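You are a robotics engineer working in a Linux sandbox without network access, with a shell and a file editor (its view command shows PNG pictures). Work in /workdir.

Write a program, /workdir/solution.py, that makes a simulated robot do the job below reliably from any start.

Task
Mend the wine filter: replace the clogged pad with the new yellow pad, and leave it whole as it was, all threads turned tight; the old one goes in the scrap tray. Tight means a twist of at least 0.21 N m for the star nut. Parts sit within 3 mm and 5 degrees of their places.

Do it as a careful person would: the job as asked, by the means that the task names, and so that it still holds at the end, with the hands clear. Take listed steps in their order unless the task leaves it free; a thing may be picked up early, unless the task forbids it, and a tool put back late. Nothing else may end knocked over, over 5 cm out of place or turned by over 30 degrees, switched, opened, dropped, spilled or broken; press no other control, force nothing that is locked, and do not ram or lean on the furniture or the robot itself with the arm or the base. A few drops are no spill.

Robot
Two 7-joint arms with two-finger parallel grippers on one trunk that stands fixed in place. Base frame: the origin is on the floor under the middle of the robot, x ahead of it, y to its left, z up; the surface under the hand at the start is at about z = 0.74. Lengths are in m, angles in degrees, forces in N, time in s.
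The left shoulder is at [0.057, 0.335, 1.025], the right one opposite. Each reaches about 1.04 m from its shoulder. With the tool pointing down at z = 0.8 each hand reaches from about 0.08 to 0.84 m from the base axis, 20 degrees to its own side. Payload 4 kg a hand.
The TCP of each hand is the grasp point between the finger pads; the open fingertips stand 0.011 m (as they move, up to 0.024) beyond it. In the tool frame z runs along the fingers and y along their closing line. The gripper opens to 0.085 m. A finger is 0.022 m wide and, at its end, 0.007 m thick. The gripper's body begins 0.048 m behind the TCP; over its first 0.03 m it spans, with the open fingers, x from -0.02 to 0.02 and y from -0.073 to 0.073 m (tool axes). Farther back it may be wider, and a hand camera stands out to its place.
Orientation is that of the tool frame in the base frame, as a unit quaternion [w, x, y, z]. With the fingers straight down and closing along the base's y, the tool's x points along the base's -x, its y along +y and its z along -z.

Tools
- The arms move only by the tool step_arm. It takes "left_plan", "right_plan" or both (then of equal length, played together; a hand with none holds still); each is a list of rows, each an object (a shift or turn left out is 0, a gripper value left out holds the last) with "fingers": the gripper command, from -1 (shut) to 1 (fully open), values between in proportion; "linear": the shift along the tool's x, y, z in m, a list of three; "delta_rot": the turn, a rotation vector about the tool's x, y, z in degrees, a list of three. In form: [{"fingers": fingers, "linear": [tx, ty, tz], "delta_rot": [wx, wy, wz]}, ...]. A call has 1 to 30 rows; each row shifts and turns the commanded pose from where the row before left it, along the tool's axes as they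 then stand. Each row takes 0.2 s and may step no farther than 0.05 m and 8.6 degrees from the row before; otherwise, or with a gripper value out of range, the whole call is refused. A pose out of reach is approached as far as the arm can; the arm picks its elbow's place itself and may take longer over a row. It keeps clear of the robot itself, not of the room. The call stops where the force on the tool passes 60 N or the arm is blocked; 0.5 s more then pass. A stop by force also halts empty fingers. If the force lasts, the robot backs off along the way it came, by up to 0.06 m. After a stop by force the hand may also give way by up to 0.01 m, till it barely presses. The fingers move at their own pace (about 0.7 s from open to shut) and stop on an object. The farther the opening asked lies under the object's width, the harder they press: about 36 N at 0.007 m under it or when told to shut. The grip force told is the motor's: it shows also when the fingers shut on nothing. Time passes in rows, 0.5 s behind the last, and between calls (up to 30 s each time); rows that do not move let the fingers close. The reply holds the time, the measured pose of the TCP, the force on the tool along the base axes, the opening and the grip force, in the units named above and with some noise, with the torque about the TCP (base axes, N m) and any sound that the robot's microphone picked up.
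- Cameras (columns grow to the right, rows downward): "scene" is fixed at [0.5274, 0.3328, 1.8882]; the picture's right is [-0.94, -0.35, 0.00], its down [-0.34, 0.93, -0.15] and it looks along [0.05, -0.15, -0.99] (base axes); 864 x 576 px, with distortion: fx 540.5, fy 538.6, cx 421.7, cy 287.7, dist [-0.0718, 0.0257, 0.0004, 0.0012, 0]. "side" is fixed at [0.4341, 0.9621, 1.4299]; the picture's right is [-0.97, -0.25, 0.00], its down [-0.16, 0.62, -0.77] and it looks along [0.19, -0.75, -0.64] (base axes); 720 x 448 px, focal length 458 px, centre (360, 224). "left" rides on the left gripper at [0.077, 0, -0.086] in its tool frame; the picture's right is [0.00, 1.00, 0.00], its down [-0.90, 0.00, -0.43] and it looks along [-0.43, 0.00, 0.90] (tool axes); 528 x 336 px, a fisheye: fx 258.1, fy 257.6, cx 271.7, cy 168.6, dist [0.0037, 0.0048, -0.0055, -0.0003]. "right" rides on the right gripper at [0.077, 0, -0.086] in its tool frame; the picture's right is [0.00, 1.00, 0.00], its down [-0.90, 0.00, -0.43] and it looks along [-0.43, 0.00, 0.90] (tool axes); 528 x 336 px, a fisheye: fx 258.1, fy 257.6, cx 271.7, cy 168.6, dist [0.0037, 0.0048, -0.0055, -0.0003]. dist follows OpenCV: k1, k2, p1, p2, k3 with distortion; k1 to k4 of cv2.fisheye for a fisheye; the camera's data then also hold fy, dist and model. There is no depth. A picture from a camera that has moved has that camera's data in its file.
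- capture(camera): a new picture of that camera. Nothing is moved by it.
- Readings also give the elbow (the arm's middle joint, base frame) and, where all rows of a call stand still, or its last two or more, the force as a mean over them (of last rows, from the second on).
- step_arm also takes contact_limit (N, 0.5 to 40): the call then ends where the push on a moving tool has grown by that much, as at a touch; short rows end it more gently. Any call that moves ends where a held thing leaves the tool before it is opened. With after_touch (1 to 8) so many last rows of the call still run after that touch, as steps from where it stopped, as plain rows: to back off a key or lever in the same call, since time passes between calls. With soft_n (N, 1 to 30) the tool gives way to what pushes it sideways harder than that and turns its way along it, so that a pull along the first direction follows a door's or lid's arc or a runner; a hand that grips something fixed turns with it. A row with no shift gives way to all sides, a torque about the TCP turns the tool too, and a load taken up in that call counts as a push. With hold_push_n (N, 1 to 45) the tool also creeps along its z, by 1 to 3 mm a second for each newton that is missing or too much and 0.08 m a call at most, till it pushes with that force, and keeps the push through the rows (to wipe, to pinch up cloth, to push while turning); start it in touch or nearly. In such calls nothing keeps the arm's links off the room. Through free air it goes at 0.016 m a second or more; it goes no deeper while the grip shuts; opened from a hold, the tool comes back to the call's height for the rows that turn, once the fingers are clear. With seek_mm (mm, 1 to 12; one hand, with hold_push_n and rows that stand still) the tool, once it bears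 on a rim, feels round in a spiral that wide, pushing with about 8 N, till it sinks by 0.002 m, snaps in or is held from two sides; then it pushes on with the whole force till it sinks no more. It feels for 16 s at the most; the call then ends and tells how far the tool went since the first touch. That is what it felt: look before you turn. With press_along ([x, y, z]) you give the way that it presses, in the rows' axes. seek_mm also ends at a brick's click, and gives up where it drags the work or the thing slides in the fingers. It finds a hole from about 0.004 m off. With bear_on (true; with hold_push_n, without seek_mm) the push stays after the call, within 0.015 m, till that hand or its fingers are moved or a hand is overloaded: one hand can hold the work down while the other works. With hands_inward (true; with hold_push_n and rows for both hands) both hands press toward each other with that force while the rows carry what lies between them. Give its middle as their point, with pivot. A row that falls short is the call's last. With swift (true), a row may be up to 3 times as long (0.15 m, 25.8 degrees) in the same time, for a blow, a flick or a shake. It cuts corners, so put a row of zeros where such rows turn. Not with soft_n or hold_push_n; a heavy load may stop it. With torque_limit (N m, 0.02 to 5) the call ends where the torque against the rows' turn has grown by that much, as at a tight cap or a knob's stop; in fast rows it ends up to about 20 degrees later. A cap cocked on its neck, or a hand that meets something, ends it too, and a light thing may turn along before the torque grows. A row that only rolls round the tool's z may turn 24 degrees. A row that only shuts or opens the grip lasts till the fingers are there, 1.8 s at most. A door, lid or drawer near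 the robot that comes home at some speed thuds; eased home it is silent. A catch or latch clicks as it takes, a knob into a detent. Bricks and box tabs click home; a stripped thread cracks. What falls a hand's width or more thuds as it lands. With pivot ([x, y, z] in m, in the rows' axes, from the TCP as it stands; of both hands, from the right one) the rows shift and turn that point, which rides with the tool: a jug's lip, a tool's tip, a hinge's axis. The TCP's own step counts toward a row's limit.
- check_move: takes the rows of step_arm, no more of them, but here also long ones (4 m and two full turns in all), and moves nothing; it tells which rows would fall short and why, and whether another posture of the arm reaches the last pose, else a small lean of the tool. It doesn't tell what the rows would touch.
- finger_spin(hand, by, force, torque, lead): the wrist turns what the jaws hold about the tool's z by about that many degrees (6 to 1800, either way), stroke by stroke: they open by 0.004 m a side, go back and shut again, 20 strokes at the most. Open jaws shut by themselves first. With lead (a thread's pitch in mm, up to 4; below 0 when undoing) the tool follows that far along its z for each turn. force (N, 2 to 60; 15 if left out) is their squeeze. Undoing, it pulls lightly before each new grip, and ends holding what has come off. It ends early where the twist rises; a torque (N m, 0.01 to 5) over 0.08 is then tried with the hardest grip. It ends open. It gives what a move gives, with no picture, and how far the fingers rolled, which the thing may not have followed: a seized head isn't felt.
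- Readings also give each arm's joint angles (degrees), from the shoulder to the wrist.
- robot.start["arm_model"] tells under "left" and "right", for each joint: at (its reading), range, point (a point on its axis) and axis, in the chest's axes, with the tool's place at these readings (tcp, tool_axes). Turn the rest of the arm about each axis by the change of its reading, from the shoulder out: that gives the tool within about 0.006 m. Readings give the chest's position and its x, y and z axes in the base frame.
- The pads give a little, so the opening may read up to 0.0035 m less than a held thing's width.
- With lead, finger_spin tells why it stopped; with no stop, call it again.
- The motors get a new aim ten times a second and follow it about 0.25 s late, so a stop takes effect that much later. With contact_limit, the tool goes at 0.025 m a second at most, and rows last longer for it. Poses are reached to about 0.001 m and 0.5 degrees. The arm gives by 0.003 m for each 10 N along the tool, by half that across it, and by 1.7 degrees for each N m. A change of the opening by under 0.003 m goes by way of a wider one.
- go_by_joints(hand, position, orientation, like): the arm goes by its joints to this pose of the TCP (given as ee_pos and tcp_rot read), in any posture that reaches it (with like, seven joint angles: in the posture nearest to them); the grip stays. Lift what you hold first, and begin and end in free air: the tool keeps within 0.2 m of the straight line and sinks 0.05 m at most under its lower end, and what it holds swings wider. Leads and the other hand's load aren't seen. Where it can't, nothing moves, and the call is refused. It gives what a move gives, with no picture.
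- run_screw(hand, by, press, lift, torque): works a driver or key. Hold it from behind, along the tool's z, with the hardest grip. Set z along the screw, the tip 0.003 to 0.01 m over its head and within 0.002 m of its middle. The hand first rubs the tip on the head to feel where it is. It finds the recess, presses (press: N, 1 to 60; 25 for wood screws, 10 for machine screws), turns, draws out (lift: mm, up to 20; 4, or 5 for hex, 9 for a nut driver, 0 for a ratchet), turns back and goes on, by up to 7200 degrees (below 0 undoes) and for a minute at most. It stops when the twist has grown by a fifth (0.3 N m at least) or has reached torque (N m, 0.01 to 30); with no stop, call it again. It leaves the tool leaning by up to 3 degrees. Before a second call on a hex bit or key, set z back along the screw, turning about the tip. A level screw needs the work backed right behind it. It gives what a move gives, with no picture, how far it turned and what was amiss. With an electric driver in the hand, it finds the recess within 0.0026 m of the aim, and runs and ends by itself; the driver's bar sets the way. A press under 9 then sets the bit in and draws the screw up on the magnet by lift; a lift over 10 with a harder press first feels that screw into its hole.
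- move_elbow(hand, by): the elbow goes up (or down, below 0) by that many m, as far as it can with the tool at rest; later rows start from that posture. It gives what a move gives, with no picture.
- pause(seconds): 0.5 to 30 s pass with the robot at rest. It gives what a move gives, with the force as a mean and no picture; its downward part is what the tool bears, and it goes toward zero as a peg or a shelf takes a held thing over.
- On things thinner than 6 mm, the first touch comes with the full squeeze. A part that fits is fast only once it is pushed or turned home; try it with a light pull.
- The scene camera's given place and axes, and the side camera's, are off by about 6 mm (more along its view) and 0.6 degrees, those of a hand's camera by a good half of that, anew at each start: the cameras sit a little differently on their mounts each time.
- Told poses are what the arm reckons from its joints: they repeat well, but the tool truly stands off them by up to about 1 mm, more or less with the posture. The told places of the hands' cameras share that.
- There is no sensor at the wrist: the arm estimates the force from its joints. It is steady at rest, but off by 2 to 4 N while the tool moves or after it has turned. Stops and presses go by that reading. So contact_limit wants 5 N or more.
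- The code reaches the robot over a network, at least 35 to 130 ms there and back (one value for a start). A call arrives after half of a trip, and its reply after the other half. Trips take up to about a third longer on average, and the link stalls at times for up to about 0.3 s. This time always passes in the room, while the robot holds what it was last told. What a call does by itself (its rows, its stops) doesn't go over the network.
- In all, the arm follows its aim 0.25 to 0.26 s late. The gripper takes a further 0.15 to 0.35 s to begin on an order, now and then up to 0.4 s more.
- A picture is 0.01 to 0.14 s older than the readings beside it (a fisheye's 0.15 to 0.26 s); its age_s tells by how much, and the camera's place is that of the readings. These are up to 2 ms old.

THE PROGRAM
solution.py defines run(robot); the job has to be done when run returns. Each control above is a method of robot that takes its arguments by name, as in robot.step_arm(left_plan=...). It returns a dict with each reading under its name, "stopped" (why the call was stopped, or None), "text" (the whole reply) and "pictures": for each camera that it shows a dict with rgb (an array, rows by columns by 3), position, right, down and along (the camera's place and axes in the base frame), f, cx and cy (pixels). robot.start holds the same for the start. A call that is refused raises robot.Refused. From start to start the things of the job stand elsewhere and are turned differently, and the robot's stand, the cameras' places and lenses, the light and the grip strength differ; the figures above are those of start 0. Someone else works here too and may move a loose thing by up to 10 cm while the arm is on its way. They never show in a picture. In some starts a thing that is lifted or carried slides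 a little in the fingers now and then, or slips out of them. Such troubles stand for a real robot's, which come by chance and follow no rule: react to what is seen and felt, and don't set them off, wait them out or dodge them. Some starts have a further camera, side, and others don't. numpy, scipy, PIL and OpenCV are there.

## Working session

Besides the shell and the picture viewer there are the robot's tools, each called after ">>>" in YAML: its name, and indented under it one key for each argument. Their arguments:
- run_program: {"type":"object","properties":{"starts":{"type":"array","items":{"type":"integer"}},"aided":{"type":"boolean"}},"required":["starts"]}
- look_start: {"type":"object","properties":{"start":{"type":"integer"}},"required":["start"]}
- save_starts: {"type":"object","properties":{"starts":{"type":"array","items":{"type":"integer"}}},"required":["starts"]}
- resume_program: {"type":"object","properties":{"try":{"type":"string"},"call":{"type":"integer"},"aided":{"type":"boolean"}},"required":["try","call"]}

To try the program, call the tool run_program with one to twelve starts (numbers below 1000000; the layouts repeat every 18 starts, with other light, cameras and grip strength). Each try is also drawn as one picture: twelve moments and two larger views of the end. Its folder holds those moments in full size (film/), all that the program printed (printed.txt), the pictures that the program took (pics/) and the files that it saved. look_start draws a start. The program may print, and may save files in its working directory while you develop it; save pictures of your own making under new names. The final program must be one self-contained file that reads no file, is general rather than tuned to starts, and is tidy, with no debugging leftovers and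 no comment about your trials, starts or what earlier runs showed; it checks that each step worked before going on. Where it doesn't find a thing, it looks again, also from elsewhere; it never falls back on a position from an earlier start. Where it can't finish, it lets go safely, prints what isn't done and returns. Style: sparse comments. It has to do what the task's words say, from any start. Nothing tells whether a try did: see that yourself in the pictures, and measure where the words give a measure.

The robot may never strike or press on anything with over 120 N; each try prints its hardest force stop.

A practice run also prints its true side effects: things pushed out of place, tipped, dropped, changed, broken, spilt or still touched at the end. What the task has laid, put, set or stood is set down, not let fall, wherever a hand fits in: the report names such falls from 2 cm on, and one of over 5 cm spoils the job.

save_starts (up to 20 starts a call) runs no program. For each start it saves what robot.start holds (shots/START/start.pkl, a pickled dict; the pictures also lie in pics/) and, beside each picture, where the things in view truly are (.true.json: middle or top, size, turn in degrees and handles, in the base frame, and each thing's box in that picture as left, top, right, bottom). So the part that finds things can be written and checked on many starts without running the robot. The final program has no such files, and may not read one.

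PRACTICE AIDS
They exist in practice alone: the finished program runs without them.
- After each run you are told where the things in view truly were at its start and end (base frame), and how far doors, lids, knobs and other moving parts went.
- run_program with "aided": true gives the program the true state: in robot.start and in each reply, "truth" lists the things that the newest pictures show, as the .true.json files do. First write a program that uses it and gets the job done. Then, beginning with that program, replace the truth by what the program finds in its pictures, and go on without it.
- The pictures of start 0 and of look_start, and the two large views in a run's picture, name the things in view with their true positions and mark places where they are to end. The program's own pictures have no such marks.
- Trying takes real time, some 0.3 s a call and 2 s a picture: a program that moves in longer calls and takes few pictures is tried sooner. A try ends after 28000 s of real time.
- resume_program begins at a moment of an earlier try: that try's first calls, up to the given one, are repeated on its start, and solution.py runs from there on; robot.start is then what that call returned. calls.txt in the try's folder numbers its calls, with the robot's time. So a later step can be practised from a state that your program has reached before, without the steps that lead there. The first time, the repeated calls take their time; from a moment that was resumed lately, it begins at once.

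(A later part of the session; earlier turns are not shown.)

```bash
cd /workdir && wc -l dev/vis.py dev/task.py && cat dev/task.py | sed -n 1,420p
```

```text
  491 dev/vis.py
 1049 dev/task.py
 1540 total


# ---------------------------------------------------------------- the hand

class Trouble(Exception):
    """The job cannot go on."""


class Slipped(Exception):
    """The held part has left its place in the fingers."""


def tool_at(x, y, z, heading):
    return flat(x, y, z, heading) @ DOWN


def raised(pose, height):
    return shift(z=height) @ pose


def levelled(pose, z):
    return flat(*pose[:2, 3], z, yaw_of(pose))


def heading_of(tool):
    """The tool's yaw, counted within the range that the wrist turns through."""
    return (yaw_of(tool @ DOWN) + 20) % 360 - 20


def stretch(tool):
    """How far the wrist stands from the shoulder."""
    return np.linalg.norm(place(tool, [0, 0, -HAND_LENGTH]) - SHOULDER)


def overreach(tool, margin=0.0):
    return max(0, stretch(tool) - REACH + margin, LEAST_REACH + margin - stretch(tool))


def within_reach(tool):
    """The pose, shifted toward or away from the shoulder as far as the elbow needs."""
    outward = (place(tool, [0, 0, -HAND_LENGTH]) - SHOULDER)[:2]
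    step = shift(*outward / np.linalg.norm(outward) * (-0.004 if stretch(tool) > REACH else 0.004))
    while overreach(tool):
        tool = step @ tool
    return tool


def gap(a, b):
    return np.linalg.norm(a[:2, 3] - b[:2, 3])


def hand_points(opening):
    """Points on the fingers, the gripper's body, the wrist and the camera, in the tool's axes."""
    inner, tip = opening / 2, fingertip(opening)
    levels = [(0.011, inner + 0.007, tip), (0.011, inner + 0.009, tip - 0.018), (0.016, inner + 0.03, tip - 0.04),
              (0.02, 0.073, -0.048), (0.045, 0.045, -0.1), (0.05, 0.05, -0.15), (0.055, 0.055, -0.21)]
    points = [(a * x, b * y, z) for x, y, z in levels for a in (-1, 0, 1) for b in (-1, 1)]
    points += [(a * x, 0, z) for x, _, z in levels[3:] for a in (-1, 1)]
    points += [(x, y, z) for x, z in ((0.06, -0.093), (0.095, -0.077), (0.11, -0.11)) for y in (-0.025, 0.025)]
    return np.array(points)


class Hand:
    """One arm. `aim` is the commanded pose, `pose` the measured one."""

    def __init__(self, robot, side, reading):
        self.robot, self.side = robot, side
        self.note(reading)
        self.aim = self.pose

    def note(self, reply):
        w, x, y, z = reply[f"{self.side}_tcp_rot"]
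        self.pose = shift(*reply[f"{self.side}_ee_pos"])
        self.pose[:3, :3] = Rotation.from_quat([x, y, z, w]).as_matrix()
        self.opening = reply[f"{self.side}_grip_width"]
        self.force = np.array(reply[f"{self.side}_force"])
        self.wrist = reply[f"{self.side}_joint angles"][6]
        self.text = reply.get("text", "")
        self.stopped = reply.get("stopped") or ""

    def plan(self, steps):
        rows = [{"linear": [float(v) for v in s[:3]], "delta_rot": [float(v) for v in s[3:]]} for s in steps]
        return {f"{self.side}_plan": rows}

    def play(self, steps, opening=None, **options):
        """Run shifts and turns in the tool's axes. True if they ran to their end."""
        for first in range(0, len(steps), 30):
            plan, start = self.plan(steps[first:first + 30]), self.aim
            if opening is not None:
                plan[f"{self.side}_plan"][0]["fingers"] = 2 * opening / MAX_OPENING - 1
            self.note(self.robot.step_arm(**plan, **options))
            for step in steps[first:first + 30]:
                self.aim = self.aim @ nudge(step)
            if "row's line" in self.stopped:
                way = self.aim[:3, 3] - start[:3, 3]
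                self.aim = shift(*(way * (way @ (self.pose - self.aim)[:3, 3]) / (way @ way + 1e-12))) @ self.aim
            elif self.stopped or "out of reach" in self.text:
                self.aim = self.pose
            else:
                continue
            return False
        return True

    def route(self, waypoints, pace=0.04):
        here, steps = self.aim, []
        middle = 135 - self.wrist
        heading = middle + wrap(heading_of(here) - middle)
        for target in waypoints:
            goal = heading + wrap(heading_of(target) - heading)
            if abs(goal - heading) > 10:
                goal = heading_of(target)
            ends = [np.r_[pose[:3, 3], between(turn(z=yaw), pose @ DOWN)[3:], yaw]
                    for pose, yaw in ((here, heading), (target, goal))]
            change = ends[1] - ends[0]
            count = int(max(np.linalg.norm(change[:3]) / pace, np.abs(change[3:]).sum() / 8.4)) + 1
            for values in np.linspace(*ends, count + 1)[1:]:
                pose = flat(*values[:3], values[6]) @ turn(*values[3:6]) @ DOWN
                steps.append(between(here, pose))
                here = pose
            heading = goal
        return steps

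    def move(self, *waypoints, pace=0.04, **options):
        return self.play(self.route(waypoints, pace), **options)

    def settle(self, target, **options):
        """Move, then take up what the joints' friction has left over. True if the tool is there."""
        for _ in range(3):
            self.move(target, **options)
            options = {}
            error = between(target, self.pose)
            if np.linalg.norm(error[:2]) < 0.0007 and abs(error[2]) < 0.0015 and np.abs(error[3:]).max() < 0.4:
                break
            self.aim = self.aim @ nudge(0.6 * between(self.aim, self.pose))
        return np.linalg.norm(error[:3]) < 0.0025 and np.abs(error[3:]).max() < 1.5

    def lower(self, target, pace=0.005):
        """Go on until something is touched, trying twice as the force reading is rough. Returns the way left."""
        for limit in (6, 7, 8):
            before = self.pose
            done = self.move(target, pace=pace, contact_limit=limit)
            left = np.linalg.norm(between(self.pose, target)[:3])
            if done or left < 0.005 or np.linalg.norm(between(before, self.pose)[:3]) < 0.0015:
                break
        return 0 if done else left

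    def slide(self, depth, pace=0.02, **options):
        count = int(abs(depth) / pace) + 1
        return self.play([[0, 0, depth / count, 0, 0, 0]] * count, **options)

    def roll(self, angle, depth=0.0, about=(0, 0)):
        way = np.hypot(depth, np.radians(angle) * np.hypot(*about))
        count = int(max(abs(angle) / 24, way / 0.0015)) + 1
        step = shift(*about, depth / count) @ turn(z=angle / count) @ np.linalg.inv(shift(*about))
        return self.play([np.r_[step[:3, 3], 0, 0, angle / count]] * count)

    def grip(self, opening):
        self.play([np.zeros(6)], opening=opening)

    def take_posture(self, target, joints):
        x, y, z, w = Rotation.from_matrix(target[:3, :3]).as_quat().tolist()
        self.note(self.robot.go_by_joints(hand=self.side, position=target[:3, 3].tolist(), orientation=[w, x, y, z],
                                          like=joints))
        self.aim = self.pose

    def rest(self):
        self.note(self.robot.pause(seconds=0.5))


# ---------------------------------------------------------------- the table and what is on it

PLAY, SLIDE = 0.014, 0.04
STATIONS = [(0.58, 0.15, 180), (0.6, 0.47, 180), (0.55, -0.13, 170), (0.43, -0.1, 170), (0.43, 0.2, 180),
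            (0.43, 0.5, 180), (0.68, 0.3, 180), (0.45, 0.05, 90), (0.5, 0.35, 250)]


class Bench:
    """Knows where the things are, looks for them and moves them about."""

    def __init__(self, robot):
        self.robot = robot
        self.hand = Hand(robot, "left", robot.start)
        picture = robot.start["pictures"]["left"]
        self.on_tool = np.linalg.inv(self.hand.pose) @ camera_pose(picture)
        self.mount = np.zeros(6)
        self.first_view = View(picture, self.on_tool, self.mount, self.hand.opening)
        self.where = {}
        self.stack = {CLOGGED, PLATE, WHITE, HEAD, *NUTS}
        self.held, self.in_hand, self.girth = None, None, 0
        self.doubt = 0  # how much lower than in_hand tells the held part may hang
        self.lost, self.view = None, self.first_view
        self.home_yaw = {}
        self.failed = []  # tool poses at which the part now sought could not be taken
        self.flats = dict.fromkeys(NUTS, 0)

    # -------- room

    @staticmethod
    def on_filter(part, base):
        return base @ shift(part.stud if part.small else 0, 0, part.seat)

    def things(self, but=()):
        poses = dict(self.where)
        if BASE in poses:
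            poses.update({part: self.on_filter(part, poses[BASE]) for part in self.stack})
        return [(shape, pose) for shape, pose in poses.items() if shape is not self.held and shape not in but]

    def clearance(self, points, but=()):
        """The least distance of these points from any known thing, or from the back of the work area."""
        least = min(0.05, WORK_AREA[1, 0] - np.max(points[:, 0] - 0.4 * (points[:, 2] - TABLE)))
        for shape, pose in self.things(but):
            local = place(np.linalg.inv(pose), points)
            local[:, :2] = np.abs(local[:, :2])
            for box in shape.boxes:
                beyond = local - box
                depth = np.minimum(beyond.max(axis=1), 0)
                least = min(least, np.min(np.linalg.norm(beyond.clip(0), axis=1) + depth))
        return least

    def sight(self, nut, pose, camera):
        """How far a camera's line of sight to a nut passes from everything else."""
        return self.clearance(np.linspace(nut.middle(pose) + [0, 0, nut.top / 2], camera[:3, 3], 40), [nut])

    def support(self, pose, but):
        """The height of the surface under a small thing."""
        height = TABLE
        for shape, other in self.things(but):
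            local = np.abs(place(np.linalg.inv(other), pose[:3, 3]))
            for x, y, top in shape.boxes[:1 if shape in (BOARD, TRAY, BASE) else 2]:
                if local[0] < x and local[1] < y and not shape.small:
                    height = max(height, other[2, 3] + (TRAY_FLOOR if shape is TRAY else top))
        return height

    def room(self, tool, part, opening):
        """How far the hand stays from everything else when it reaches for a part."""
        points = place(tool, hand_points(opening)[6 * (part in self.stack):])
        return min(self.clearance(points, [part]), points[:, 2].min() - TABLE + 0.007)

    def awkwardness(self, tool, heading=110, part=None, opening=None):
        """How badly a tool pose suits the arm, and the fingers if they are to take a part there."""
        cost = abs(heading_of(tool) - heading) / 4000 + 0.2 * (abs(heading_of(tool) - 160) > 140)
        cost += 5 * overreach(tool, 0.01)
        if part is not None:
            room = self.room(tool, part, part.width + PLAY if opening is None else opening)
            cost += 20 * max(0, 0.004 - room) + 10 * (overreach(tool) > 0.01) + 0.3 * self.failures(tool)
        return cost

    def failures(self, tool):
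        return sum(np.all(np.abs(between(tool, other)) < [0.01] * 3 + [10] * 3) for other in self.failed)

    def facing(self, pose, hold, period=180, heading=110, part=None):
        """Of a symmetric thing's equal poses, the one that suits the arm best for this hold."""
        twins = [pose @ turn(z=angle) for angle in range(0, 360, period)]
        return min(twins, key=lambda twin: self.awkwardness(twin @ hold, heading, part))

    def free_spots(self, part, wish):
        """Bare places on the table for a part that lies like `wish`, the nearest first."""
        def box(shape, pose, margin):
            size = 2 * np.abs(shape.outline).max(axis=0) + 2 * margin
            return tuple(1000 * pose[:2, 3]), tuple(1000 * size), yaw_of(pose)

        taken = [box(shape, pose, 0.03 if shape.small or shape is BASE else 0.005)
                 for shape, pose in self.things([part])]
        front = WORK_AREA[0, 0] + 0.04 + np.abs(place(turn(z=yaw_of(wish)), part.rim(0))[:, 0]).max()
        spots = [flat(x, y, TABLE, yaw_of(wish))
                 for x in np.arange(front, 0.64, 0.01) for y in np.arange(-0.2, 0.6, 0.01)]
        for spot in sorted(spots, key=lambda spot: gap(spot, wish)):
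            mine = box(part, spot, 0.022)
            if not any(cv2.rotatedRectangleIntersection(mine, other)[0] for other in taken):
                yield spot

    def free_rails(self, part):
        """The places on the board's rails for a clean pad, whose ears are easy to take there."""
        for side in (1, -1) if part in (WHITE, YELLOW) and BOARD in self.where else ():
            rails = self.facing(self.where[BOARD] @ shift(0, side * 0.06, RAIL_TOP), part.hold)
            if stretch(rails @ part.hold) < REACH and self.clearance(place(rails, part.rim(0)), [part, BOARD]) > 0.004:
                yield rails

    # -------- looking

    def look(self):
        """A picture from where the hand is. It also tells how the held part lies in the fingers."""
        self.hand.rest()
        self.check_grip()
        picture = self.robot.capture(camera="left")["pictures"]["left"]
        view = View(picture, self.on_tool, self.mount, self.hand.opening, self.first_view.table_tint)
        if self.held:
            self.refit(view)
            view = view.without([(self.held, view.tool @ self.in_hand)])
        self.view = view
        return view

    def check_grip(self):
        hand, part = self.hand, self.held
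        if part and hand.opening < self.girth - 0.0065:
            hand.grip(0)
            self.girth, self.doubt = hand.opening, SLIDE
            if hand.opening < 0.003:
                self.where[part] = levelled(hand.pose @ self.in_hand, TABLE)
                self.lost, self.held = part, None
            raise Slipped(f"the {part.name} has slipped")

    def refit(self, view):
        part, fits = self.held, []
        slides = (0, 0.005, 0.012, 0.02, 0.03, 0.04) if part is HEAD else (0, 0.005)
        spread = [0.0006, 0.0006, 0.003, 1, 1, 1] if part.small else [0.005, 0.005, 0.004, 3, 3, 3]
        for swing, slide in itertools.product((0, 6, -6, 14, -14, 25, -25), slides):
            change = shift(z=0.015) @ turn(y=swing) @ shift(z=slide - 0.015)
            fits.append(Fit(part, view, view.tool @ change @ self.in_hand, spread))
            if fits[-1].good and fits[-1].share > 0.85:
                break
        fit = max(fits, key=lambda f: f.good * f.count * f.share)
        self.doubt = 0 if fit.good else SLIDE
        if fit.good:
            self.in_hand = np.linalg.inv(view.tool) @ fit.pose

    def sits_well(self):
        part = self.held
        error = between(part.hold, np.linalg.inv(self.in_hand))
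        aside, swing = (0.003, 3) if part.small else (0.008, 5 if part is HEAD else 15)
        return (not self.doubt and np.abs(error[:2]).max() < aside and abs(error[2]) < 0.008
                and np.linalg.norm(error[3:5]) < swing)

    def fit(self, shape, view, guess, spread, **options):
        if shape is BASE:
            view = view.without([(part, self.on_filter(part, guess)) for part in self.stack])
        return Fit(shape, view, guess, spread, **options)

    def postures(self, shape, view, guess):
        """Fits of the ways in which a thing may have come to lie at about this place."""
        lying = LYING if self.mount.any() else LEVEL
        if shape.small:
            guess = levelled(guess, self.support(guess, NUTS))
            upright, inverted, toppled, leaning = (
                [Fit(shape, view, spot @ turn(z=yaw) @ rest, lying, reaches=(9, 6, 4, 2))
                 for spot in (centred(shape, view, guess), guess @ turn(z=15)) for yaw in range(0, period, 30)]
                for rest, period in ((Nut.UPRIGHT, 60), (Nut.UPSIDE_DOWN, 60), (Nut.ON_SIDE, 360), (Nut.LEANING, 360)))
            return toppled + leaning + ([fit for fit in inverted if bore_contrast(view, fit.pose) > 0.1] or upright)
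        if not isinstance(shape, Part):
            first = self.fit(shape, view, guess, lying, reaches=(14, 8, 5))
            return [self.fit(shape, view, first.pose, lying)]
        fits = [Fit(shape, view, guess, LOOSE, reaches=(12, 8, 5, 3, 2))]
        for x, y in ((0, 15), (0, -15), (15, 0), (-15, 0)) * int(fits[0].share < 0.8):
            fits.append(Fit(shape, view, guess @ turn(x, y), LOOSE, reaches=(12, 8, 5, 3, 2)))
        return fits

    def sightings(self, shape, view, near=None):
        """The fits of a thing in a view. It is sought where it last was, then all round."""
        fits = []
        if shape.small:
            view = view.without([(thing, pose) for thing, pose in self.things([shape])
                                 if thing is TRAY or thing.small and thing in self.stack])
        if near is not None:
            loose = not shape.small and tilt_of(near) > 1
            fit = self.fit(shape, view, near, LOOSE if loose else LYING if self.mount.any() else LEVEL)
            unmoved = shape.small and tilt_of(near) < 5 and gap(fit.pose, near) < 0.003
            if shape in self.stack or fit.good and (fit.share > 0.8 or unmoved) and shape is not self.lost:
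                return [fit] if fit.good else []
            fits.append(fit)
        height = view.pose[2, 3] - TABLE
        centre = place(view.pose, [0, 0, 0.9 * height])
        guesses = []
        for z in (0, shape.seat) if shape.small else (RAIL_TOP, 0, 0.05) if isinstance(shape, Part) else (0,):
            found = search(shape, view, shift(*centre[:2], TABLE + z), 0.1 + height, count=6 if shape.small else 2)
            guesses += [guess for guess in found if not (shape.small and z and self.support(guess, NUTS) == TABLE)]
        if shape.small:
            # In the shaded corners of the base a nut stands out too little for the search.
            guesses += [self.where[BASE] @ shift(x, y, BASE.top) for x in (0.072, -0.072) for y in (0.04, -0.04)]
            guesses += [] if near is None else [shift(*shape.middle(near)[:2])]
        for guess in guesses:
            if self.plausible(shape, view, guess):
                fits += self.postures(shape, view, guess)
        return [fit for fit in fits if fit.good and fit.visible > 0.3 and self.plausible(shape, view, fit.pose)]

    def plausible(self, shape, view, pose):
        """On the table, in sight, and not another thing that looks alike."""
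        if shape.small and (self.sight(shape, pose, view.pose) < -0.003 or pose[0, 3] > self.where[BASE][0, 3] + 0.2):
            return False
        alike = NUTS + [HEAD] if shape.small else {HEAD, WHITE} - self.stack if shape in (HEAD, WHITE) else []
        return (np.all((WORK_AREA[0] < pose[:2, 3]) & (pose[:2, 3] < WORK_AREA[1]))
                and all(gap(pose, other) > 0.022 for thing, other in self.things([shape]) if thing in alike))

    @staticmethod
    def best_of(shape, fits):
        """The pose of the best fit; for a part that lies flat, put on the surface that bears it."""
        fit = max(fits, key=lambda fit: fit.share ** 2 * fit.visible + 0.04 * (tilt_of(fit.pose) < 5))
        if isinstance(shape, Part) and not shape.small and tilt_of(fit.pose) < 4:
            heights = TABLE + np.array([0, TRAY_FLOOR, BOARD.top, RAIL_TOP])
            height = heights[np.abs(heights - fit.pose[2, 3]).argmin()]
            rested = Fit(shape, fit.edges.view, levelled(fit.pose, height))
            if abs(height - fit.pose[2, 3]) < 0.006 and rested.good:
                return rested.pose
        return fit.pose

    def spot(self, shape, view, near=None):
        fits = self.sightings(shape, view, near)
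        return self.best_of(shape, fits) if fits else None

    def survey(self, shape):
        """Look round the table for a thing. Where no match is beyond doubt, take the one that most views bear out."""
        def sure(fit):
            return fit.share > 0.85 and gap(fit.pose, self.where[BASE]) > 0.12 if shape.small else fit.share > 0.75

        def close_to(fit, others):
            return [other for other in others
                    if np.linalg.norm(shape.middle(other.pose) - shape.middle(fit.pose)) < 0.012]

        def backing(fit):
            return sum(max((other.share ** 6 for other in close_to(fit, others)), default=0) for others in seen)

        last = self.where.pop(shape, shift(0.58, 0.15))
        nearby = [(np.clip(last[0, 3], 0.4, 0.68), last[1, 3], np.clip(heading_of(self.hand.aim), 60, 240))]
        seen = []
        for x, y, heading in nearby + sorted(STATIONS, key=lambda station: gap(shift(*station[:2]), last)):
            self.travel(tool_at(x, y, 0.99, heading))
            seen.append(self.sightings(shape, self.look()))
            fits = list(filter(sure, seen[-1]))
            if fits:
                break
        else:
```

```bash
cd /workdir && sed -n 420,760p dev/task.py
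```

```text
        else:
            fits = sum(seen, [])
            if not fits:
                raise Trouble(f"the {shape.name} cannot be found")
            fits = close_to(max(fits, key=backing), fits)
        pose = self.best_of(shape, fits)
        self.where[shape] = pose if shape.small else nearest_twin(pose, last)
        return self.where[shape]

    def locate(self, shape, stand):
        """Look at a thing from the tool pose `stand(its pose)`, until it is seen where it is expected."""
        if shape is self.lost:
            self.survey(shape)
        for _ in range(6):
            if shape not in self.where:
                self.survey(shape)
            expected = self.where[shape]
            self.travel(stand(expected))
            pose = self.spot(shape, self.look(), expected)
            if pose is None:
                pose = self.survey(shape)
            self.where[shape] = nearest_twin(pose, expected) if not shape.small else pose
            if gap(pose, expected) < 0.015:
                self.lost = None if shape is self.lost else self.lost
                return self.where[shape]
        raise Trouble(f"the {shape.name} cannot be made out")

    def over_filter(self, base):
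        return self.facing(levelled(base, TABLE), DOWN, heading=heading_of(self.hand.aim)) @ shift(z=0.21) @ DOWN

    def over_board(self, board):
        return self.facing(board, DOWN, heading=90) @ shift(0.03, 0, 0.22) @ DOWN

    def beside_tray(self, tray):
        return tool_at(tray[0, 3] - 0.05, tray[1, 3] + (0.32 if self.held else 0.18), TABLE + 0.24, 180)

    # -------- moving

    def way_to(self, target):
        """Waypoints that lead over the top of what is on the table, with room for a held part to sag."""
        hand = self.hand
        points, sag = hand_points(hand.opening), 0
        if self.held:
            points = np.r_[points, place(shift(z=self.doubt) @ self.in_hand, np.r_[self.held.rim(0)[::3], [[0, 0, 0]]])]
            sag = 0.01 + 0.3 * self.held.hold[0, 3]
        margin = min(0.012, *(self.clearance(place(pose, points)) for pose in (hand.aim, target))) - 0.002

        def clear(waypoints):
            poses = itertools.accumulate(map(nudge, hand.route(waypoints, pace=0.015)), np.matmul)
            return all(self.clearance(place(hand.aim @ pose, points)) >= margin for pose in poses)

        corners = [hand.aim, target]
        turning = np.abs(between(*corners)[3:]).max() > 35
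        if turning:
            corners[1:1] = [tool_at(*pose[:3, 3], heading_of(pose)) for pose in corners if tilt_of(pose) < 170]
        near = gap(hand.aim, target) < 0.05 and not turning
        for floor in [0] * int(near) + list(TABLE + np.arange(0.09 + sag, 0.18, 0.012)):
            lifts = [max(0, floor - place(pose, points)[:, 2].min()) for pose in corners]
            waypoints = [within_reach(raised(pose, lift)) for pose, lift in zip(corners, lifts)] + [target]
            if clear(waypoints):
                break
        return waypoints

    def travel(self, target, **options):
        """True if the hand has got there, or as near as it reaches."""
        target = within_reach(target)
        for _ in range(3):
            arrived = self.hand.move(*self.way_to(target), **options)
            self.check_grip()
            if arrived or np.linalg.norm(between(self.hand.pose, target)[:3]) < 0.005:
                return True
        return False

    def take(self, part, pose, tool, width=None):
        """Close the fingers on a part at this tool pose and lift it clear. False if that has failed."""
        hand = self.hand
        width = width or part.width
        opening = width + PLAY
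        above = tool @ shift(z=-0.045 if part is HEAD else -0.03)
        self.failed.append(tool)
        if not self.travel(above, opening=opening):
            return False
        if hand.settle(above) and hand.lower(tool) < 0.006:
            if hand.stopped:
                hand.move(raised(hand.aim, 0.0015))
            hand.grip(0)
            if abs(hand.opening - width) < (0.011 if part.small else 0.007):
                self.held, self.in_hand, self.girth = part, np.linalg.inv(hand.pose) @ pose, hand.opening
                self.stack.discard(part)
                lift = 0.025
                if gap(pose, self.where.get(BASE, pose)) < part.radius + STUD_X:
                    lift = max(lift, TABLE + STUD_TOP + 0.012 - place(pose, part.rim(0))[:, 2].min())
                hand.move(raised(hand.aim, lift), pace=0.008)
                self.look()
                return True
            hand.grip(opening)
        hand.move(above)
        return False

    def grasps(self, part, pose):
        """The ways to take a part as it lies: the tool's pose, the part's width there, and a penalty."""
        if part.small:
            body = part.body(pose)
            height = body[:, 2].min() + (part.hold[2, 3] if tilt_of(pose) < 45 else 0.027)
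            first = yaw_of(pose) if abs(pose[2, 2]) > 0.5 else np.degrees(np.arctan2(pose[1, 2], pose[0, 2]))
            for heading in first + np.arange(0, 360, 15):
                local = place(turn(z=-heading), body)
                middle = place(turn(z=heading), (local.min(axis=0) + local.max(axis=0)) / 2)
                yield tool_at(*middle[:2], height, heading), np.ptp(local[:, 1]) - 0.0015, 30 * np.ptp(local[:, 1])
            return
        for twin in (pose, pose @ turn(z=180)):
            tool = twin @ part.hold
            yield tool, part.width, 0
            if tilt_of(pose) > 8:
                # A leaning part can also be taken with the hand more upright.
                down, tips = -tool[2, :3], shift(z=0.019)
                pitch, roll = np.degrees(np.arctan2(down[0], down[2])), np.degrees(np.arcsin(-down[1]))
                for back, limit in itertools.product((0, 0.015 * (part is not HEAD)), (0, 15)):
                    upright = shift(x=back) @ tips @ turn(y=pitch) @ turn(x=np.clip(roll, -limit, limit))
                    yield tool @ upright @ np.linalg.inv(tips), part.width, 0.02 + back + limit / 500

    def best_grasp(self, part, pose, side=None):
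        def cost(grasp):
            tool, width, penalty = grasp
            other_end = side is not None and abs(wrap(heading_of(tool) - heading_of(side @ part.hold))) > 90
            return self.awkwardness(tool, 110, part, width + PLAY) + penalty + 0.25 * other_end

        return min(self.grasps(part, pose), key=cost)[:2]

    def pick(self, part, side=None):
        """Take a part, if possible by the same end as if it lay at the pose `side`."""
        def stand(pose):
            tool = self.best_grasp(part, pose, side)[0]
            heading = heading_of(tool)
            if not part.small:
                return raised(tool_at(*tool[:3, 3], heading), 0.085) @ shift(x=0.025)
            tools = [raised(tool_at(*tool[:3, 3], heading + angle), height)
                     for height in (0.06, 0.09) for angle in range(0, 360, 30)]
            return min(tools, key=lambda tool: self.awkwardness(tool, heading, part, self.hand.opening)
                       + 20 * max(0, 0.015 - self.sight(part, pose, tool @ self.on_tool)) + 0.1 * tool[2, 3])

        self.failed = []
        for _ in range(12 if part.small else 7):
            if part in self.stack:
                seat = self.on_filter(part, self.where[BASE])
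                self.travel(stand(seat))
                pose = self.spot(part, self.look(), seat)
                if pose is None:
                    self.seated(part)
                    continue
            else:
                pose = self.locate(part, stand)
            tool, width = self.best_grasp(part, pose, side)
            if part.small and (self.room(tool, part, width + PLAY) < -0.001 or self.headroom(part, pose) < -0.004):
                self.drag_clear(part, pose)
            elif part.small and tilt_of(pose) > 45:
                self.turn_over(part, pose)
            elif self.take(part, self.seen_from(tool, part, pose), tool, width):
                self.failed = []
                return
        raise Trouble(f"the {part.name} cannot be picked up")

    def seen_from(self, tool, part, pose):
        """Describe a part from the end that is to be held, and note which way that end lay in the filter."""
        twin = self.where[part] = nearest_twin(pose, tool @ np.linalg.inv(part.hold), part.period)
        if part in self.stack:
            self.home_yaw[part] = yaw_of(twin)
        elif part in self.home_yaw:
            self.home_yaw[part] += yaw_of(twin) - yaw_of(pose)
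        return twin

    def seated(self, part):
        """Measure the filter from above, and tell whether a part lies in its place there."""
        self.stack.add(part)
        self.where[part] = seat = self.on_filter(part, self.locate(BASE, self.over_filter))
        fit = Fit(part, self.view, seat, LOOSE)
        error = np.abs(between(seat, fit.pose))
        if fit.good and error[:2].max() < 0.004 and error[2] < 0.005 and error[3:].max() < 3:
            return True
        self.stack.remove(part)
        self.lost = part
        return False

    def release(self):
        part = self.held
        self.where[part] = self.hand.pose @ self.in_hand
        self.hand.grip(self.hand.opening + 0.013)
        self.held = None
        self.hand.slide(-0.045)

    def set_down(self, goal):
        """Lay the held part at a pose."""
        part = self.held
        if not self.travel(raised(goal, 0.03 + self.doubt) @ np.linalg.inv(self.in_hand)):
            raise Trouble(f"the {part.name} cannot be carried to its place")
        self.look()
        tool = goal @ np.linalg.inv(self.in_hand)
        left = self.hand.lower(raised(tool, -0.003))
        self.check_grip()
        if left > 0.008 and not self.hand.stopped:
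            raise Trouble(f"the {part.name} cannot be laid down")
        if left > 0.012 or self.doubt:
            self.lost = part
        self.release()
        self.where[part] = shift(*(self.where[part] - goal)[:2, 3]) @ goal

    def headroom(self, nut, pose):
        """How far a nut's top is from the things beside it; below zero where they overhang it."""
        body = place(pose, nut.bodies[0])
        return self.clearance(np.c_[body[:, :2], np.full(len(body), body[:, 2].max())], [nut])

    def drag_clear(self, nut, pose):
        """Draw a nut out of a tight place under the shut fingertips."""
        hand = self.hand
        way = max(ring(0.02, 0, np.arange(0, 360, 15)), key=lambda way: self.headroom(nut, shift(*way) @ pose))
        body = nut.body(pose)
        tools = [tool_at(*(body.mean(axis=0) + share * way)[:2], body[:, 2].max() + fingertip(0), heading)
                 for share in (0.1, 0.35, 0.6) for heading in range(30, 290, 15)]
        tool = min(tools, key=lambda tool: self.awkwardness(tool, 110, nut, 0) + gap(tool, pose))
        above = raised(tool, TABLE + STUD_TOP + fingertip(0) - min(tool[2, 3], TABLE + STUD_TOP))
        if self.travel(above, opening=0) and hand.settle(above):
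            hand.lower(raised(tool, -0.008), pace=0.003)
            hand.slide(0.002)
            hand.move(shift(*way) @ hand.aim, pace=0.003, contact_limit=12)
            hand.move(raised(hand.aim, above[2, 3] - hand.aim[2, 3]))
            self.where[nut] = shift(*way) @ pose

    def quarter_turns(self, pose):
        """Leaning grasps of a toppled nut, each with the pose that leaning the other way leaves the nut in."""
        inverted = tilt_of(pose) > 135
        if inverted:
            options = [(yaw_of(pose) + k, lean) for k in range(0, 360, 60) for lean in (45, -45)]
        else:
            yaw = np.degrees(np.arctan2(pose[1, 2], pose[0, 2]))
            options = [(yaw, 45), (yaw + 180, -45)]
        middle = place(pose, [0, 0, Nut.KNOB_MIDDLE])
        depth = min(0.013, middle[2] - self.support(pose, NUTS) - 0.0015) * np.sqrt(0.5)
        for heading, lean in options:
            knob = tool_at(*middle, heading)
            tool = knob @ turn(y=lean) @ shift(np.sign(lean) * (0.011 - depth), 0, depth - fingertip(0.03))
            turned = knob @ turn(y=-np.sign(lean) * min(tilt_of(pose), 90)) @ np.linalg.inv(knob) @ pose
            yield tool, raised(turned, TABLE + inverted * Nut.ON_SIDE[2, 3] - turned[2, 3])

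    def roomy(self, nut, tool):
        """Whether the arm and the hand, which may lean, can come to a nut at this tool pose."""
        wrist = place(tool, [0, 0, -HAND_LENGTH])
        if overreach(tool, 0.03) or wrist[0] < 0.24 or not 20 < heading_of(tool) < 280 or self.failures(tool):
            return False
        return all(self.clearance(place(tool @ shift(z=z), hand_points(0.046)), [nut]) > 0.004 for z in (0, -0.04))

    def landings(self, nut, pose, tool, lying):
        """Poses on the bare table, with the tilt and height of `lying`, where a nut so taken can be left."""
        here = shift(*lying[:2, 3])
        spots = itertools.islice(self.free_spots(nut, here), 0, None, 10)
        for spot in itertools.chain([here] if self.support(here, NUTS) == TABLE else [], spots):
            for yaw in (0, 45, -45, 90, -90, 135, -135, 180):
                goal = flat(*spot[:2, 3], 0, yaw) @ np.linalg.inv(here) @ lying
                if self.roomy(nut, goal @ np.linalg.inv(pose) @ tool):
                    yield goal

    def turn_over(self, nut, pose):
        """Give a toppled nut a quarter turn. Where there is no room for that, carry it to where there is."""
        def moves():
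            for tool, turned in self.quarter_turns(pose):
                if self.roomy(nut, tool):
                    yield from ((tool, 0.032, goal) for goal in self.landings(nut, pose, tool, turned))
            tool, width = self.best_grasp(nut, pose)
            for goal in self.landings(nut, pose, tool, raised(pose, TABLE - nut.body(pose)[:, 2].min())):
                if any(self.roomy(nut, leaning) and self.roomy(nut, turned @ np.linalg.inv(goal) @ leaning)
                       for leaning, turned in self.quarter_turns(goal)):
                    yield tool, width, goal

        for tool, width, goal in moves():
            if self.take(nut, pose, tool, width):
                self.set_down(goal)
            return
        raise Trouble(f"there is no room to stand the {nut.name} up")

    def put_aside(self, part, goal, side=None):
        """Take a part, if it is not yet held, and lay it at the pose that `goal()` gives."""
        if self.held is not part:
            self.pick(part, None if part is self.lost else side)
        self.set_down(goal())

    def park(self, part):
        def on_table():
            here = self.hand.aim @ self.in_hand
            wish = flat(here[0, 3] - 0.03, here[1, 3], TABLE, yaw_of(here) if part.small else 90)
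            for spot in self.free_spots(part, wish):
                spot = self.facing(spot, part.hold, part.period, part=part)
                tool = spot @ part.hold
                if stretch(tool) < REACH - 0.02 and self.clearance(place(tool, hand_points(0.06)), [part]) > 0.012:
                    yield spot

        def goal():
            choices = [on_table(), self.free_rails(part)]
            for spot in itertools.chain(*(choices if self.doubt else choices[::-1])):
                return spot
            raise Trouble(f"there is no room for the {part.name}")

        self.put_aside(part, goal, side=next(self.free_rails(part), None))


# ---------------------------------------------------------------- the job

STROKE = 300
THREAD = 2175  # degrees from where a nut's thread takes to where the nut bears
NUT_OPEN, NUT_FIRM, NUT_LIGHT = 0.041, 0.02, 0.024
POSTURE = [-15, 19, -35, 82, 11, 84, 70]
DITHER = np.r_[np.zeros((2, 3)), ring(0.0012, 0, [0, 180, 90, 270]), ring(0.0022, 0, range(45, 405, 60))]


class Job(Bench):
    def get_ready(self):
        right = Hand(self.robot, "right", self.robot.start)
        right.move(tool_at(0.36, -0.52, 1.08, 0))
        self.hand.take_posture(tool_at(0.45, 0.28, 1.1, 90), POSTURE)
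        self.take_stock([BASE])
        self.measure_filter()
        self.take_stock([TRAY, BOARD, YELLOW])
        self.locate(TRAY, self.beside_tray)
        self.find_yellow_pad()

    def measure_filter(self):
        for _ in range(3):
            base = self.facing(levelled(self.locate(BASE, self.over_filter), TABLE), DOWN, heading=90)
            views = []
            for angle, height, x, y in ((0, 0.19, -0.03, 0.02), (-70, 0.175, -0.04, 0), (90, 0.175, -0.04, -0.02),
                                        (170, 0.19, -0.03, 0)):
                self.travel(base @ flat(0, 0, height, angle) @ DOWN @ shift(x, y))
                views.append(self.look())
            mount, base, scatter = calibrate(views, [self.postures(BASE, view, base)[0].pose for view in views])
            fits = [self.fit(BASE, view, base, LYING) for view in views]
            if scatter < 0.4 and all(fit.share > 0.6 and gap(fit.pose, base) < 0.002 for fit in fits):
                self.mount, self.where[BASE] = mount, base
                self.first_view.remount(mount)
                return
        raise Trouble("the filter cannot be measured")

    def take_stock(self, shapes):
        for shape in shapes:
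```

```bash
cd /workdir && sed -n 760,1049p dev/task.py
```

```text
        for shape in shapes:
            pose = self.spot(shape, self.first_view)
            if pose is not None:
                self.where[shape] = pose

    def find_yellow_pad(self):
        self.locate(BOARD, self.over_board)
        pad = self.spot(YELLOW, self.view, self.where.get(YELLOW))
        self.where[YELLOW] = pad if pad is not None else self.locate(YELLOW, self.over_board)

    def over_stud(self, nut, base, height, heading):
        return tool_at(*self.on_filter(nut, base)[:2, 3], TABLE + height, heading)

    def grasp_on_stud(self, nut, heading, squeeze, wind_up=False):
        """Close the fingers on the flats of a nut that is screwed on. Returns the filter's pose."""
        hand = self.hand
        level = nut.seat + nut.hold[2, 3]
        for _ in range(4):
            base = self.locate(BASE, self.over_filter)
            square = heading + wrap(yaw_of(base) + self.flats[nut] - heading, 60)
            if not self.travel(self.over_stud(nut, base, level + 0.04, square), opening=0.045):
                continue
            if wind_up:
                square -= 60 * ((170 - hand.wrist) // 70)
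                hand.roll(heading_of(hand.aim) - square)
            hand.settle(self.over_stud(nut, base, level + 0.03, square))
            if hand.lower(self.over_stud(nut, base, level, square)) < 0.004:
                hand.settle(self.over_stud(nut, base, level, square))
                hand.grip(squeeze)
                if hand.opening > nut.width - 0.002:
                    return base
                hand.grip(0.045)
            hand.slide(-0.04)
        raise Trouble(f"the fingers do not get round the {nut.name}")

    def unscrew(self, nut):
        hand = self.hand
        self.grasp_on_stud(nut, 80, NUT_FIRM, wind_up=True)
        level = nut.seat + nut.hold[2, 3]
        for turned in range(STROKE, 13 * STROKE, STROKE):
            rise = PITCH * STROKE / 360 * (turned < THREAD + STROKE)
            hand.roll(-STROKE, -rise)
            level += rise
            if turned > THREAD and self.pulls_off():
                break
            hand.grip(NUT_OPEN)
            hand.roll(STROKE, hand.pose[2, 3] - TABLE - level)
            hand.grip(NUT_FIRM)
        else:
            raise Trouble(f"the {nut.name} does not come off")
        self.held, self.in_hand, self.girth = nut, np.linalg.inv(nut.hold), nut.width
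        self.stack.discard(nut)
        hand.slide(-0.008, pace=0.006)
        self.look()

    def pulls_off(self):
        """Pull lightly on the nut in the fingers. If its thread holds it, go back."""
        hand, start = self.hand, self.hand.pose
        hand.slide(-0.01, pace=0.001, contact_limit=7)
        if hand.pose[2, 3] - start[2, 3] > 0.005:
            return True
        hand.move(raised(hand.aim, start[2, 3] - hand.aim[2, 3]))
        return False

    def take_nut_off(self, nut):
        if nut in self.stack:
            self.unscrew(nut)
        self.park(nut)

    def park_white_pad(self):
        if not self.held:
            self.find_yellow_pad()
        self.park(WHITE)

    def scrap_clogged_pad(self):
        def goal():
            tray = self.facing(self.locate(TRAY, self.beside_tray), CLOGGED.hold)
            spots = [tray @ shift(x, y, TRAY_FLOOR) for x in (0, 0.008) for y in (0, -0.01, 0.01)]
            return min(spots, key=lambda spot: max(REACH - 0.01, stretch(spot @ CLOGGED.hold)))

        for _ in range(3):
            self.put_aside(CLOGGED, goal)
            pad = self.locate(CLOGGED, self.beside_tray)
            rim = place(np.linalg.inv(self.locate(TRAY, self.beside_tray)) @ pad, CLOGGED.rim(0))
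            if np.all(np.abs(rim) < TRAY.boxes[0]):
                return
        raise Trouble("the clogged pad does not go into the tray")

    def bring(self, part, stand):
        """Carry a part to the filter and return the filter's pose. A part that has slid is laid down and taken anew."""
        for last_try in (False, False, True):
            if self.held is not part:
                self.pick(part, self.where.get(part) if part in self.home_yaw and part is not self.lost else None)
            if last_try or self.sits_well():
                measured = self.where[BASE]
                change = np.abs(between(measured, self.locate(BASE, stand)))
                # Past a large part the filter is seen less exactly: that view counts only if the filter has moved.
                if not part.small and change[:2].max() < 0.0035 and change[5] < 1.6:
                    self.where[BASE] = measured
                if last_try or self.sits_well():
                    return self.where[BASE]
            self.park(part)

    def fit_on_studs(self, part):
        hand = self.hand

        def tool_for(base, height):
            pose = nearest_twin(base, turn(z=self.home_yaw.get(part, 0)))
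            if part not in self.home_yaw or self.awkwardness(pose @ shift(z=STUD_TOP) @ part.hold) > 0.09:
                pose = self.facing(base, part.hold, heading=heading_of(hand.aim))
            return pose @ shift(z=height) @ np.linalg.inv(self.in_hand)

        def stand(base):
            """The held part hides what is right under it."""
            tool = tool_for(base, STUD_TOP + 0.015)
            if part is HEAD:
                return tool @ shift(x=-0.01)
            return min((tool @ shift(0.02, y) for y in (0.085, -0.085)), key=stretch)

        for offset in DITHER:
            base = self.bring(part, stand) @ shift(*offset)
            if not self.travel(tool_for(base, STUD_TOP + 0.013)):
                continue
            hand.settle(tool_for(base, STUD_TOP + 0.004))
            hand.move(raised(hand.aim, -0.013), pace=0.003, contact_limit=7)
            self.look()
            pose = hand.pose @ self.in_hand
            holes = [[STUD_X, 0, 0], [-STUD_X, 0, 0]]
            on_studs = np.abs(np.abs(place(np.linalg.inv(base) @ pose, holes)[:, :2]) - [STUD_X, 0]).max() < 0.005
            if not on_studs or place(pose, holes)[:, 2].max() > TABLE + STUD_TOP - 0.004:
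                hand.move(raised(hand.aim, 0.025), pace=0.008)
                continue
            hand.lower(raised(hand.aim, TABLE + part.seat - 0.002 - pose[2, 3]))
            self.release()
            if self.seated(part):
                return
        raise Trouble(f"the {part.name} does not go onto the studs")

    def fit_yellow_pad(self):
        if not self.held:
            self.locate(BASE, self.over_filter)
        self.fit_on_studs(YELLOW)

    def start_thread(self, nut):
        """Set a nut on its stud and give it a first stroke, until the thread holds it. Returns the filter's pose."""
        hand = self.hand

        def tool_for(height, heading):
            return self.over_stud(nut, shift(*offset) @ base, height, heading) @ shift(*-self.in_hand[:3, 3])

        for offset in DITHER:
            base = self.bring(nut, self.over_filter)
            sat_well = self.sits_well()
            if not self.travel(tool_for(STUD_TOP + 0.012, 250)):
                continue
            hand.roll(-160 - hand.wrist)
            self.look()
            if sat_well and not self.sits_well():
                continue
            heading = heading_of(hand.aim)
            hand.settle(tool_for(STUD_TOP + 0.004, heading))
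            hand.lower(tool_for(STUD_TOP - 0.007, heading), pace=0.002)
            self.check_grip()
            if (hand.pose @ self.in_hand)[2, 3] < TABLE + STUD_TOP - 0.001:
                hand.roll(STROKE, PITCH * STROKE / 360, about=self.in_hand[:2, 3])
                if not self.pulls_off():
                    self.held = None
                    self.stack.add(nut)
                    return base
            hand.slide(-0.015)
        raise Trouble(f"the thread of the {nut.name} does not take")

    def screw_on(self, nut):
        """Run a nut down till it is about to bear."""
        hand = self.hand
        base = self.start_thread(nut)
        turned = STROKE
        while turned + 60 < THREAD:
            stroke = min(STROKE, (THREAD - turned) // 60 * 60)
            level = nut.seat + nut.hold[2, 3] + PITCH * (THREAD - turned) / 360
            hand.grip(NUT_OPEN)
            hand.move(self.over_stud(nut, base, level, heading_of(hand.aim)))
            hand.roll(-stroke)
            hand.grip(NUT_LIGHT)
            if hand.opening < nut.width - 0.002:
                raise Trouble(f"the {nut.name} has left its stud")
            hand.roll(stroke, PITCH * stroke / 360)
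            turned += stroke
        self.leave_nut(nut, base)

    def leave_nut(self, nut, base, lag=0):
        self.flats[nut] = heading_of(self.hand.aim) + lag - yaw_of(base)
        self.hand.grip(0.045)
        self.hand.slide(-0.04)

    def tighten(self, nut):
        """Turn a nut until its corners prise the lightly shut fingers apart, which takes some 0.5 N m.

        Returns how far the hand has turned, or None if the nut is still loose.
        """
        hand = self.hand
        base = self.grasp_on_stud(nut, 180, NUT_LIGHT)
        least = hand.opening
        for turned in range(6, 366, 6):
            hand.roll(6)
            least = min(least, hand.opening)
            if least < nut.width + 0.0015 and hand.opening > least + 0.0009:
                break
            if turned % 120 == 0:
                hand.grip(NUT_OPEN)
                hand.roll(-120)
                hand.grip(NUT_LIGHT)
        else:
            turned = None
        self.leave_nut(nut, base, lag=4)
        return turned

    def tighten_nuts(self):
        """In turn, until tightening one has left the other tight."""
        before = None
        for nut in NUTS[::-1] * 5:
            turned = self.tighten(nut)
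            if before and turned and turned <= 18:
                return
            before = turned
        raise Trouble("the nuts do not get tight")

    def inspect(self):
        base = self.locate(BASE, self.over_filter)
        view = self.look()
        for part in (HEAD, *NUTS):
            seat = self.on_filter(part, base) @ turn(z=self.flats.get(part, 0))
            fit = Fit(part, view, seat)
            if not fit.good or gap(fit.pose, seat) > 0.003:
                raise Trouble(f"the {part.name} is not seen in its place")

    def withdraw(self):
        """Lay down what is still held, and take the hand out of the way."""
        hand = self.hand
        if self.held:
            with contextlib.suppress(Trouble, Slipped):
                self.park(self.held)
        if self.held:
            hand.lower(raised(hand.aim, TABLE - hand.aim[2, 3]))
            self.held = None
        hand.grip(min(hand.opening + 0.013, MAX_OPENING))
        hand.move(raised(hand.aim, max(0, TABLE + 0.2 - hand.aim[2, 3])))
        self.travel(tool_at(0.45, 0.31, 1.08, heading_of(hand.aim)))

    def steps(self):
        return [
            ("measure the filter", self.get_ready),
            ("take off the first nut", lambda: self.take_nut_off(NUTS[0])),
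            ("take off the second nut", lambda: self.take_nut_off(NUTS[1])),
            ("take off the head", lambda: self.park(HEAD)),
            ("take off the white pad", self.park_white_pad),
            ("take off the red plate", lambda: self.park(PLATE)),
            ("put the clogged pad in the scrap tray", self.scrap_clogged_pad),
            ("fit the yellow pad", self.fit_yellow_pad),
            ("fit the red plate", lambda: self.fit_on_studs(PLATE)),
            ("fit the white pad", lambda: self.fit_on_studs(WHITE)),
            ("fit the head", lambda: self.fit_on_studs(HEAD)),
            ("screw on the first nut", lambda: self.screw_on(NUTS[0])),
            ("screw on the second nut", lambda: self.screw_on(NUTS[1])),
            ("tighten the nuts", self.tighten_nuts),
            ("check the filter", self.inspect),
        ]

    def carry_out(self, step):
        for _ in range(8):
            try:
                if self.held:
                    self.look()
                return step()
            except Slipped as slip:
                print(f"Starting the step again: {slip}.")
        raise Trouble("the part keeps slipping")


def run(robot):
    job = Job(robot)
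    steps = job.steps()
    try:
        while steps:
            job.carry_out(steps[0][1])
            del steps[0]
        print("The filter is mended.")
    except (Trouble, robot.Refused) as trouble:
        print(f"Stopped, as {trouble}. Not done: {'; '.join(name for name, _ in steps)}.")
    job.withdraw()
```

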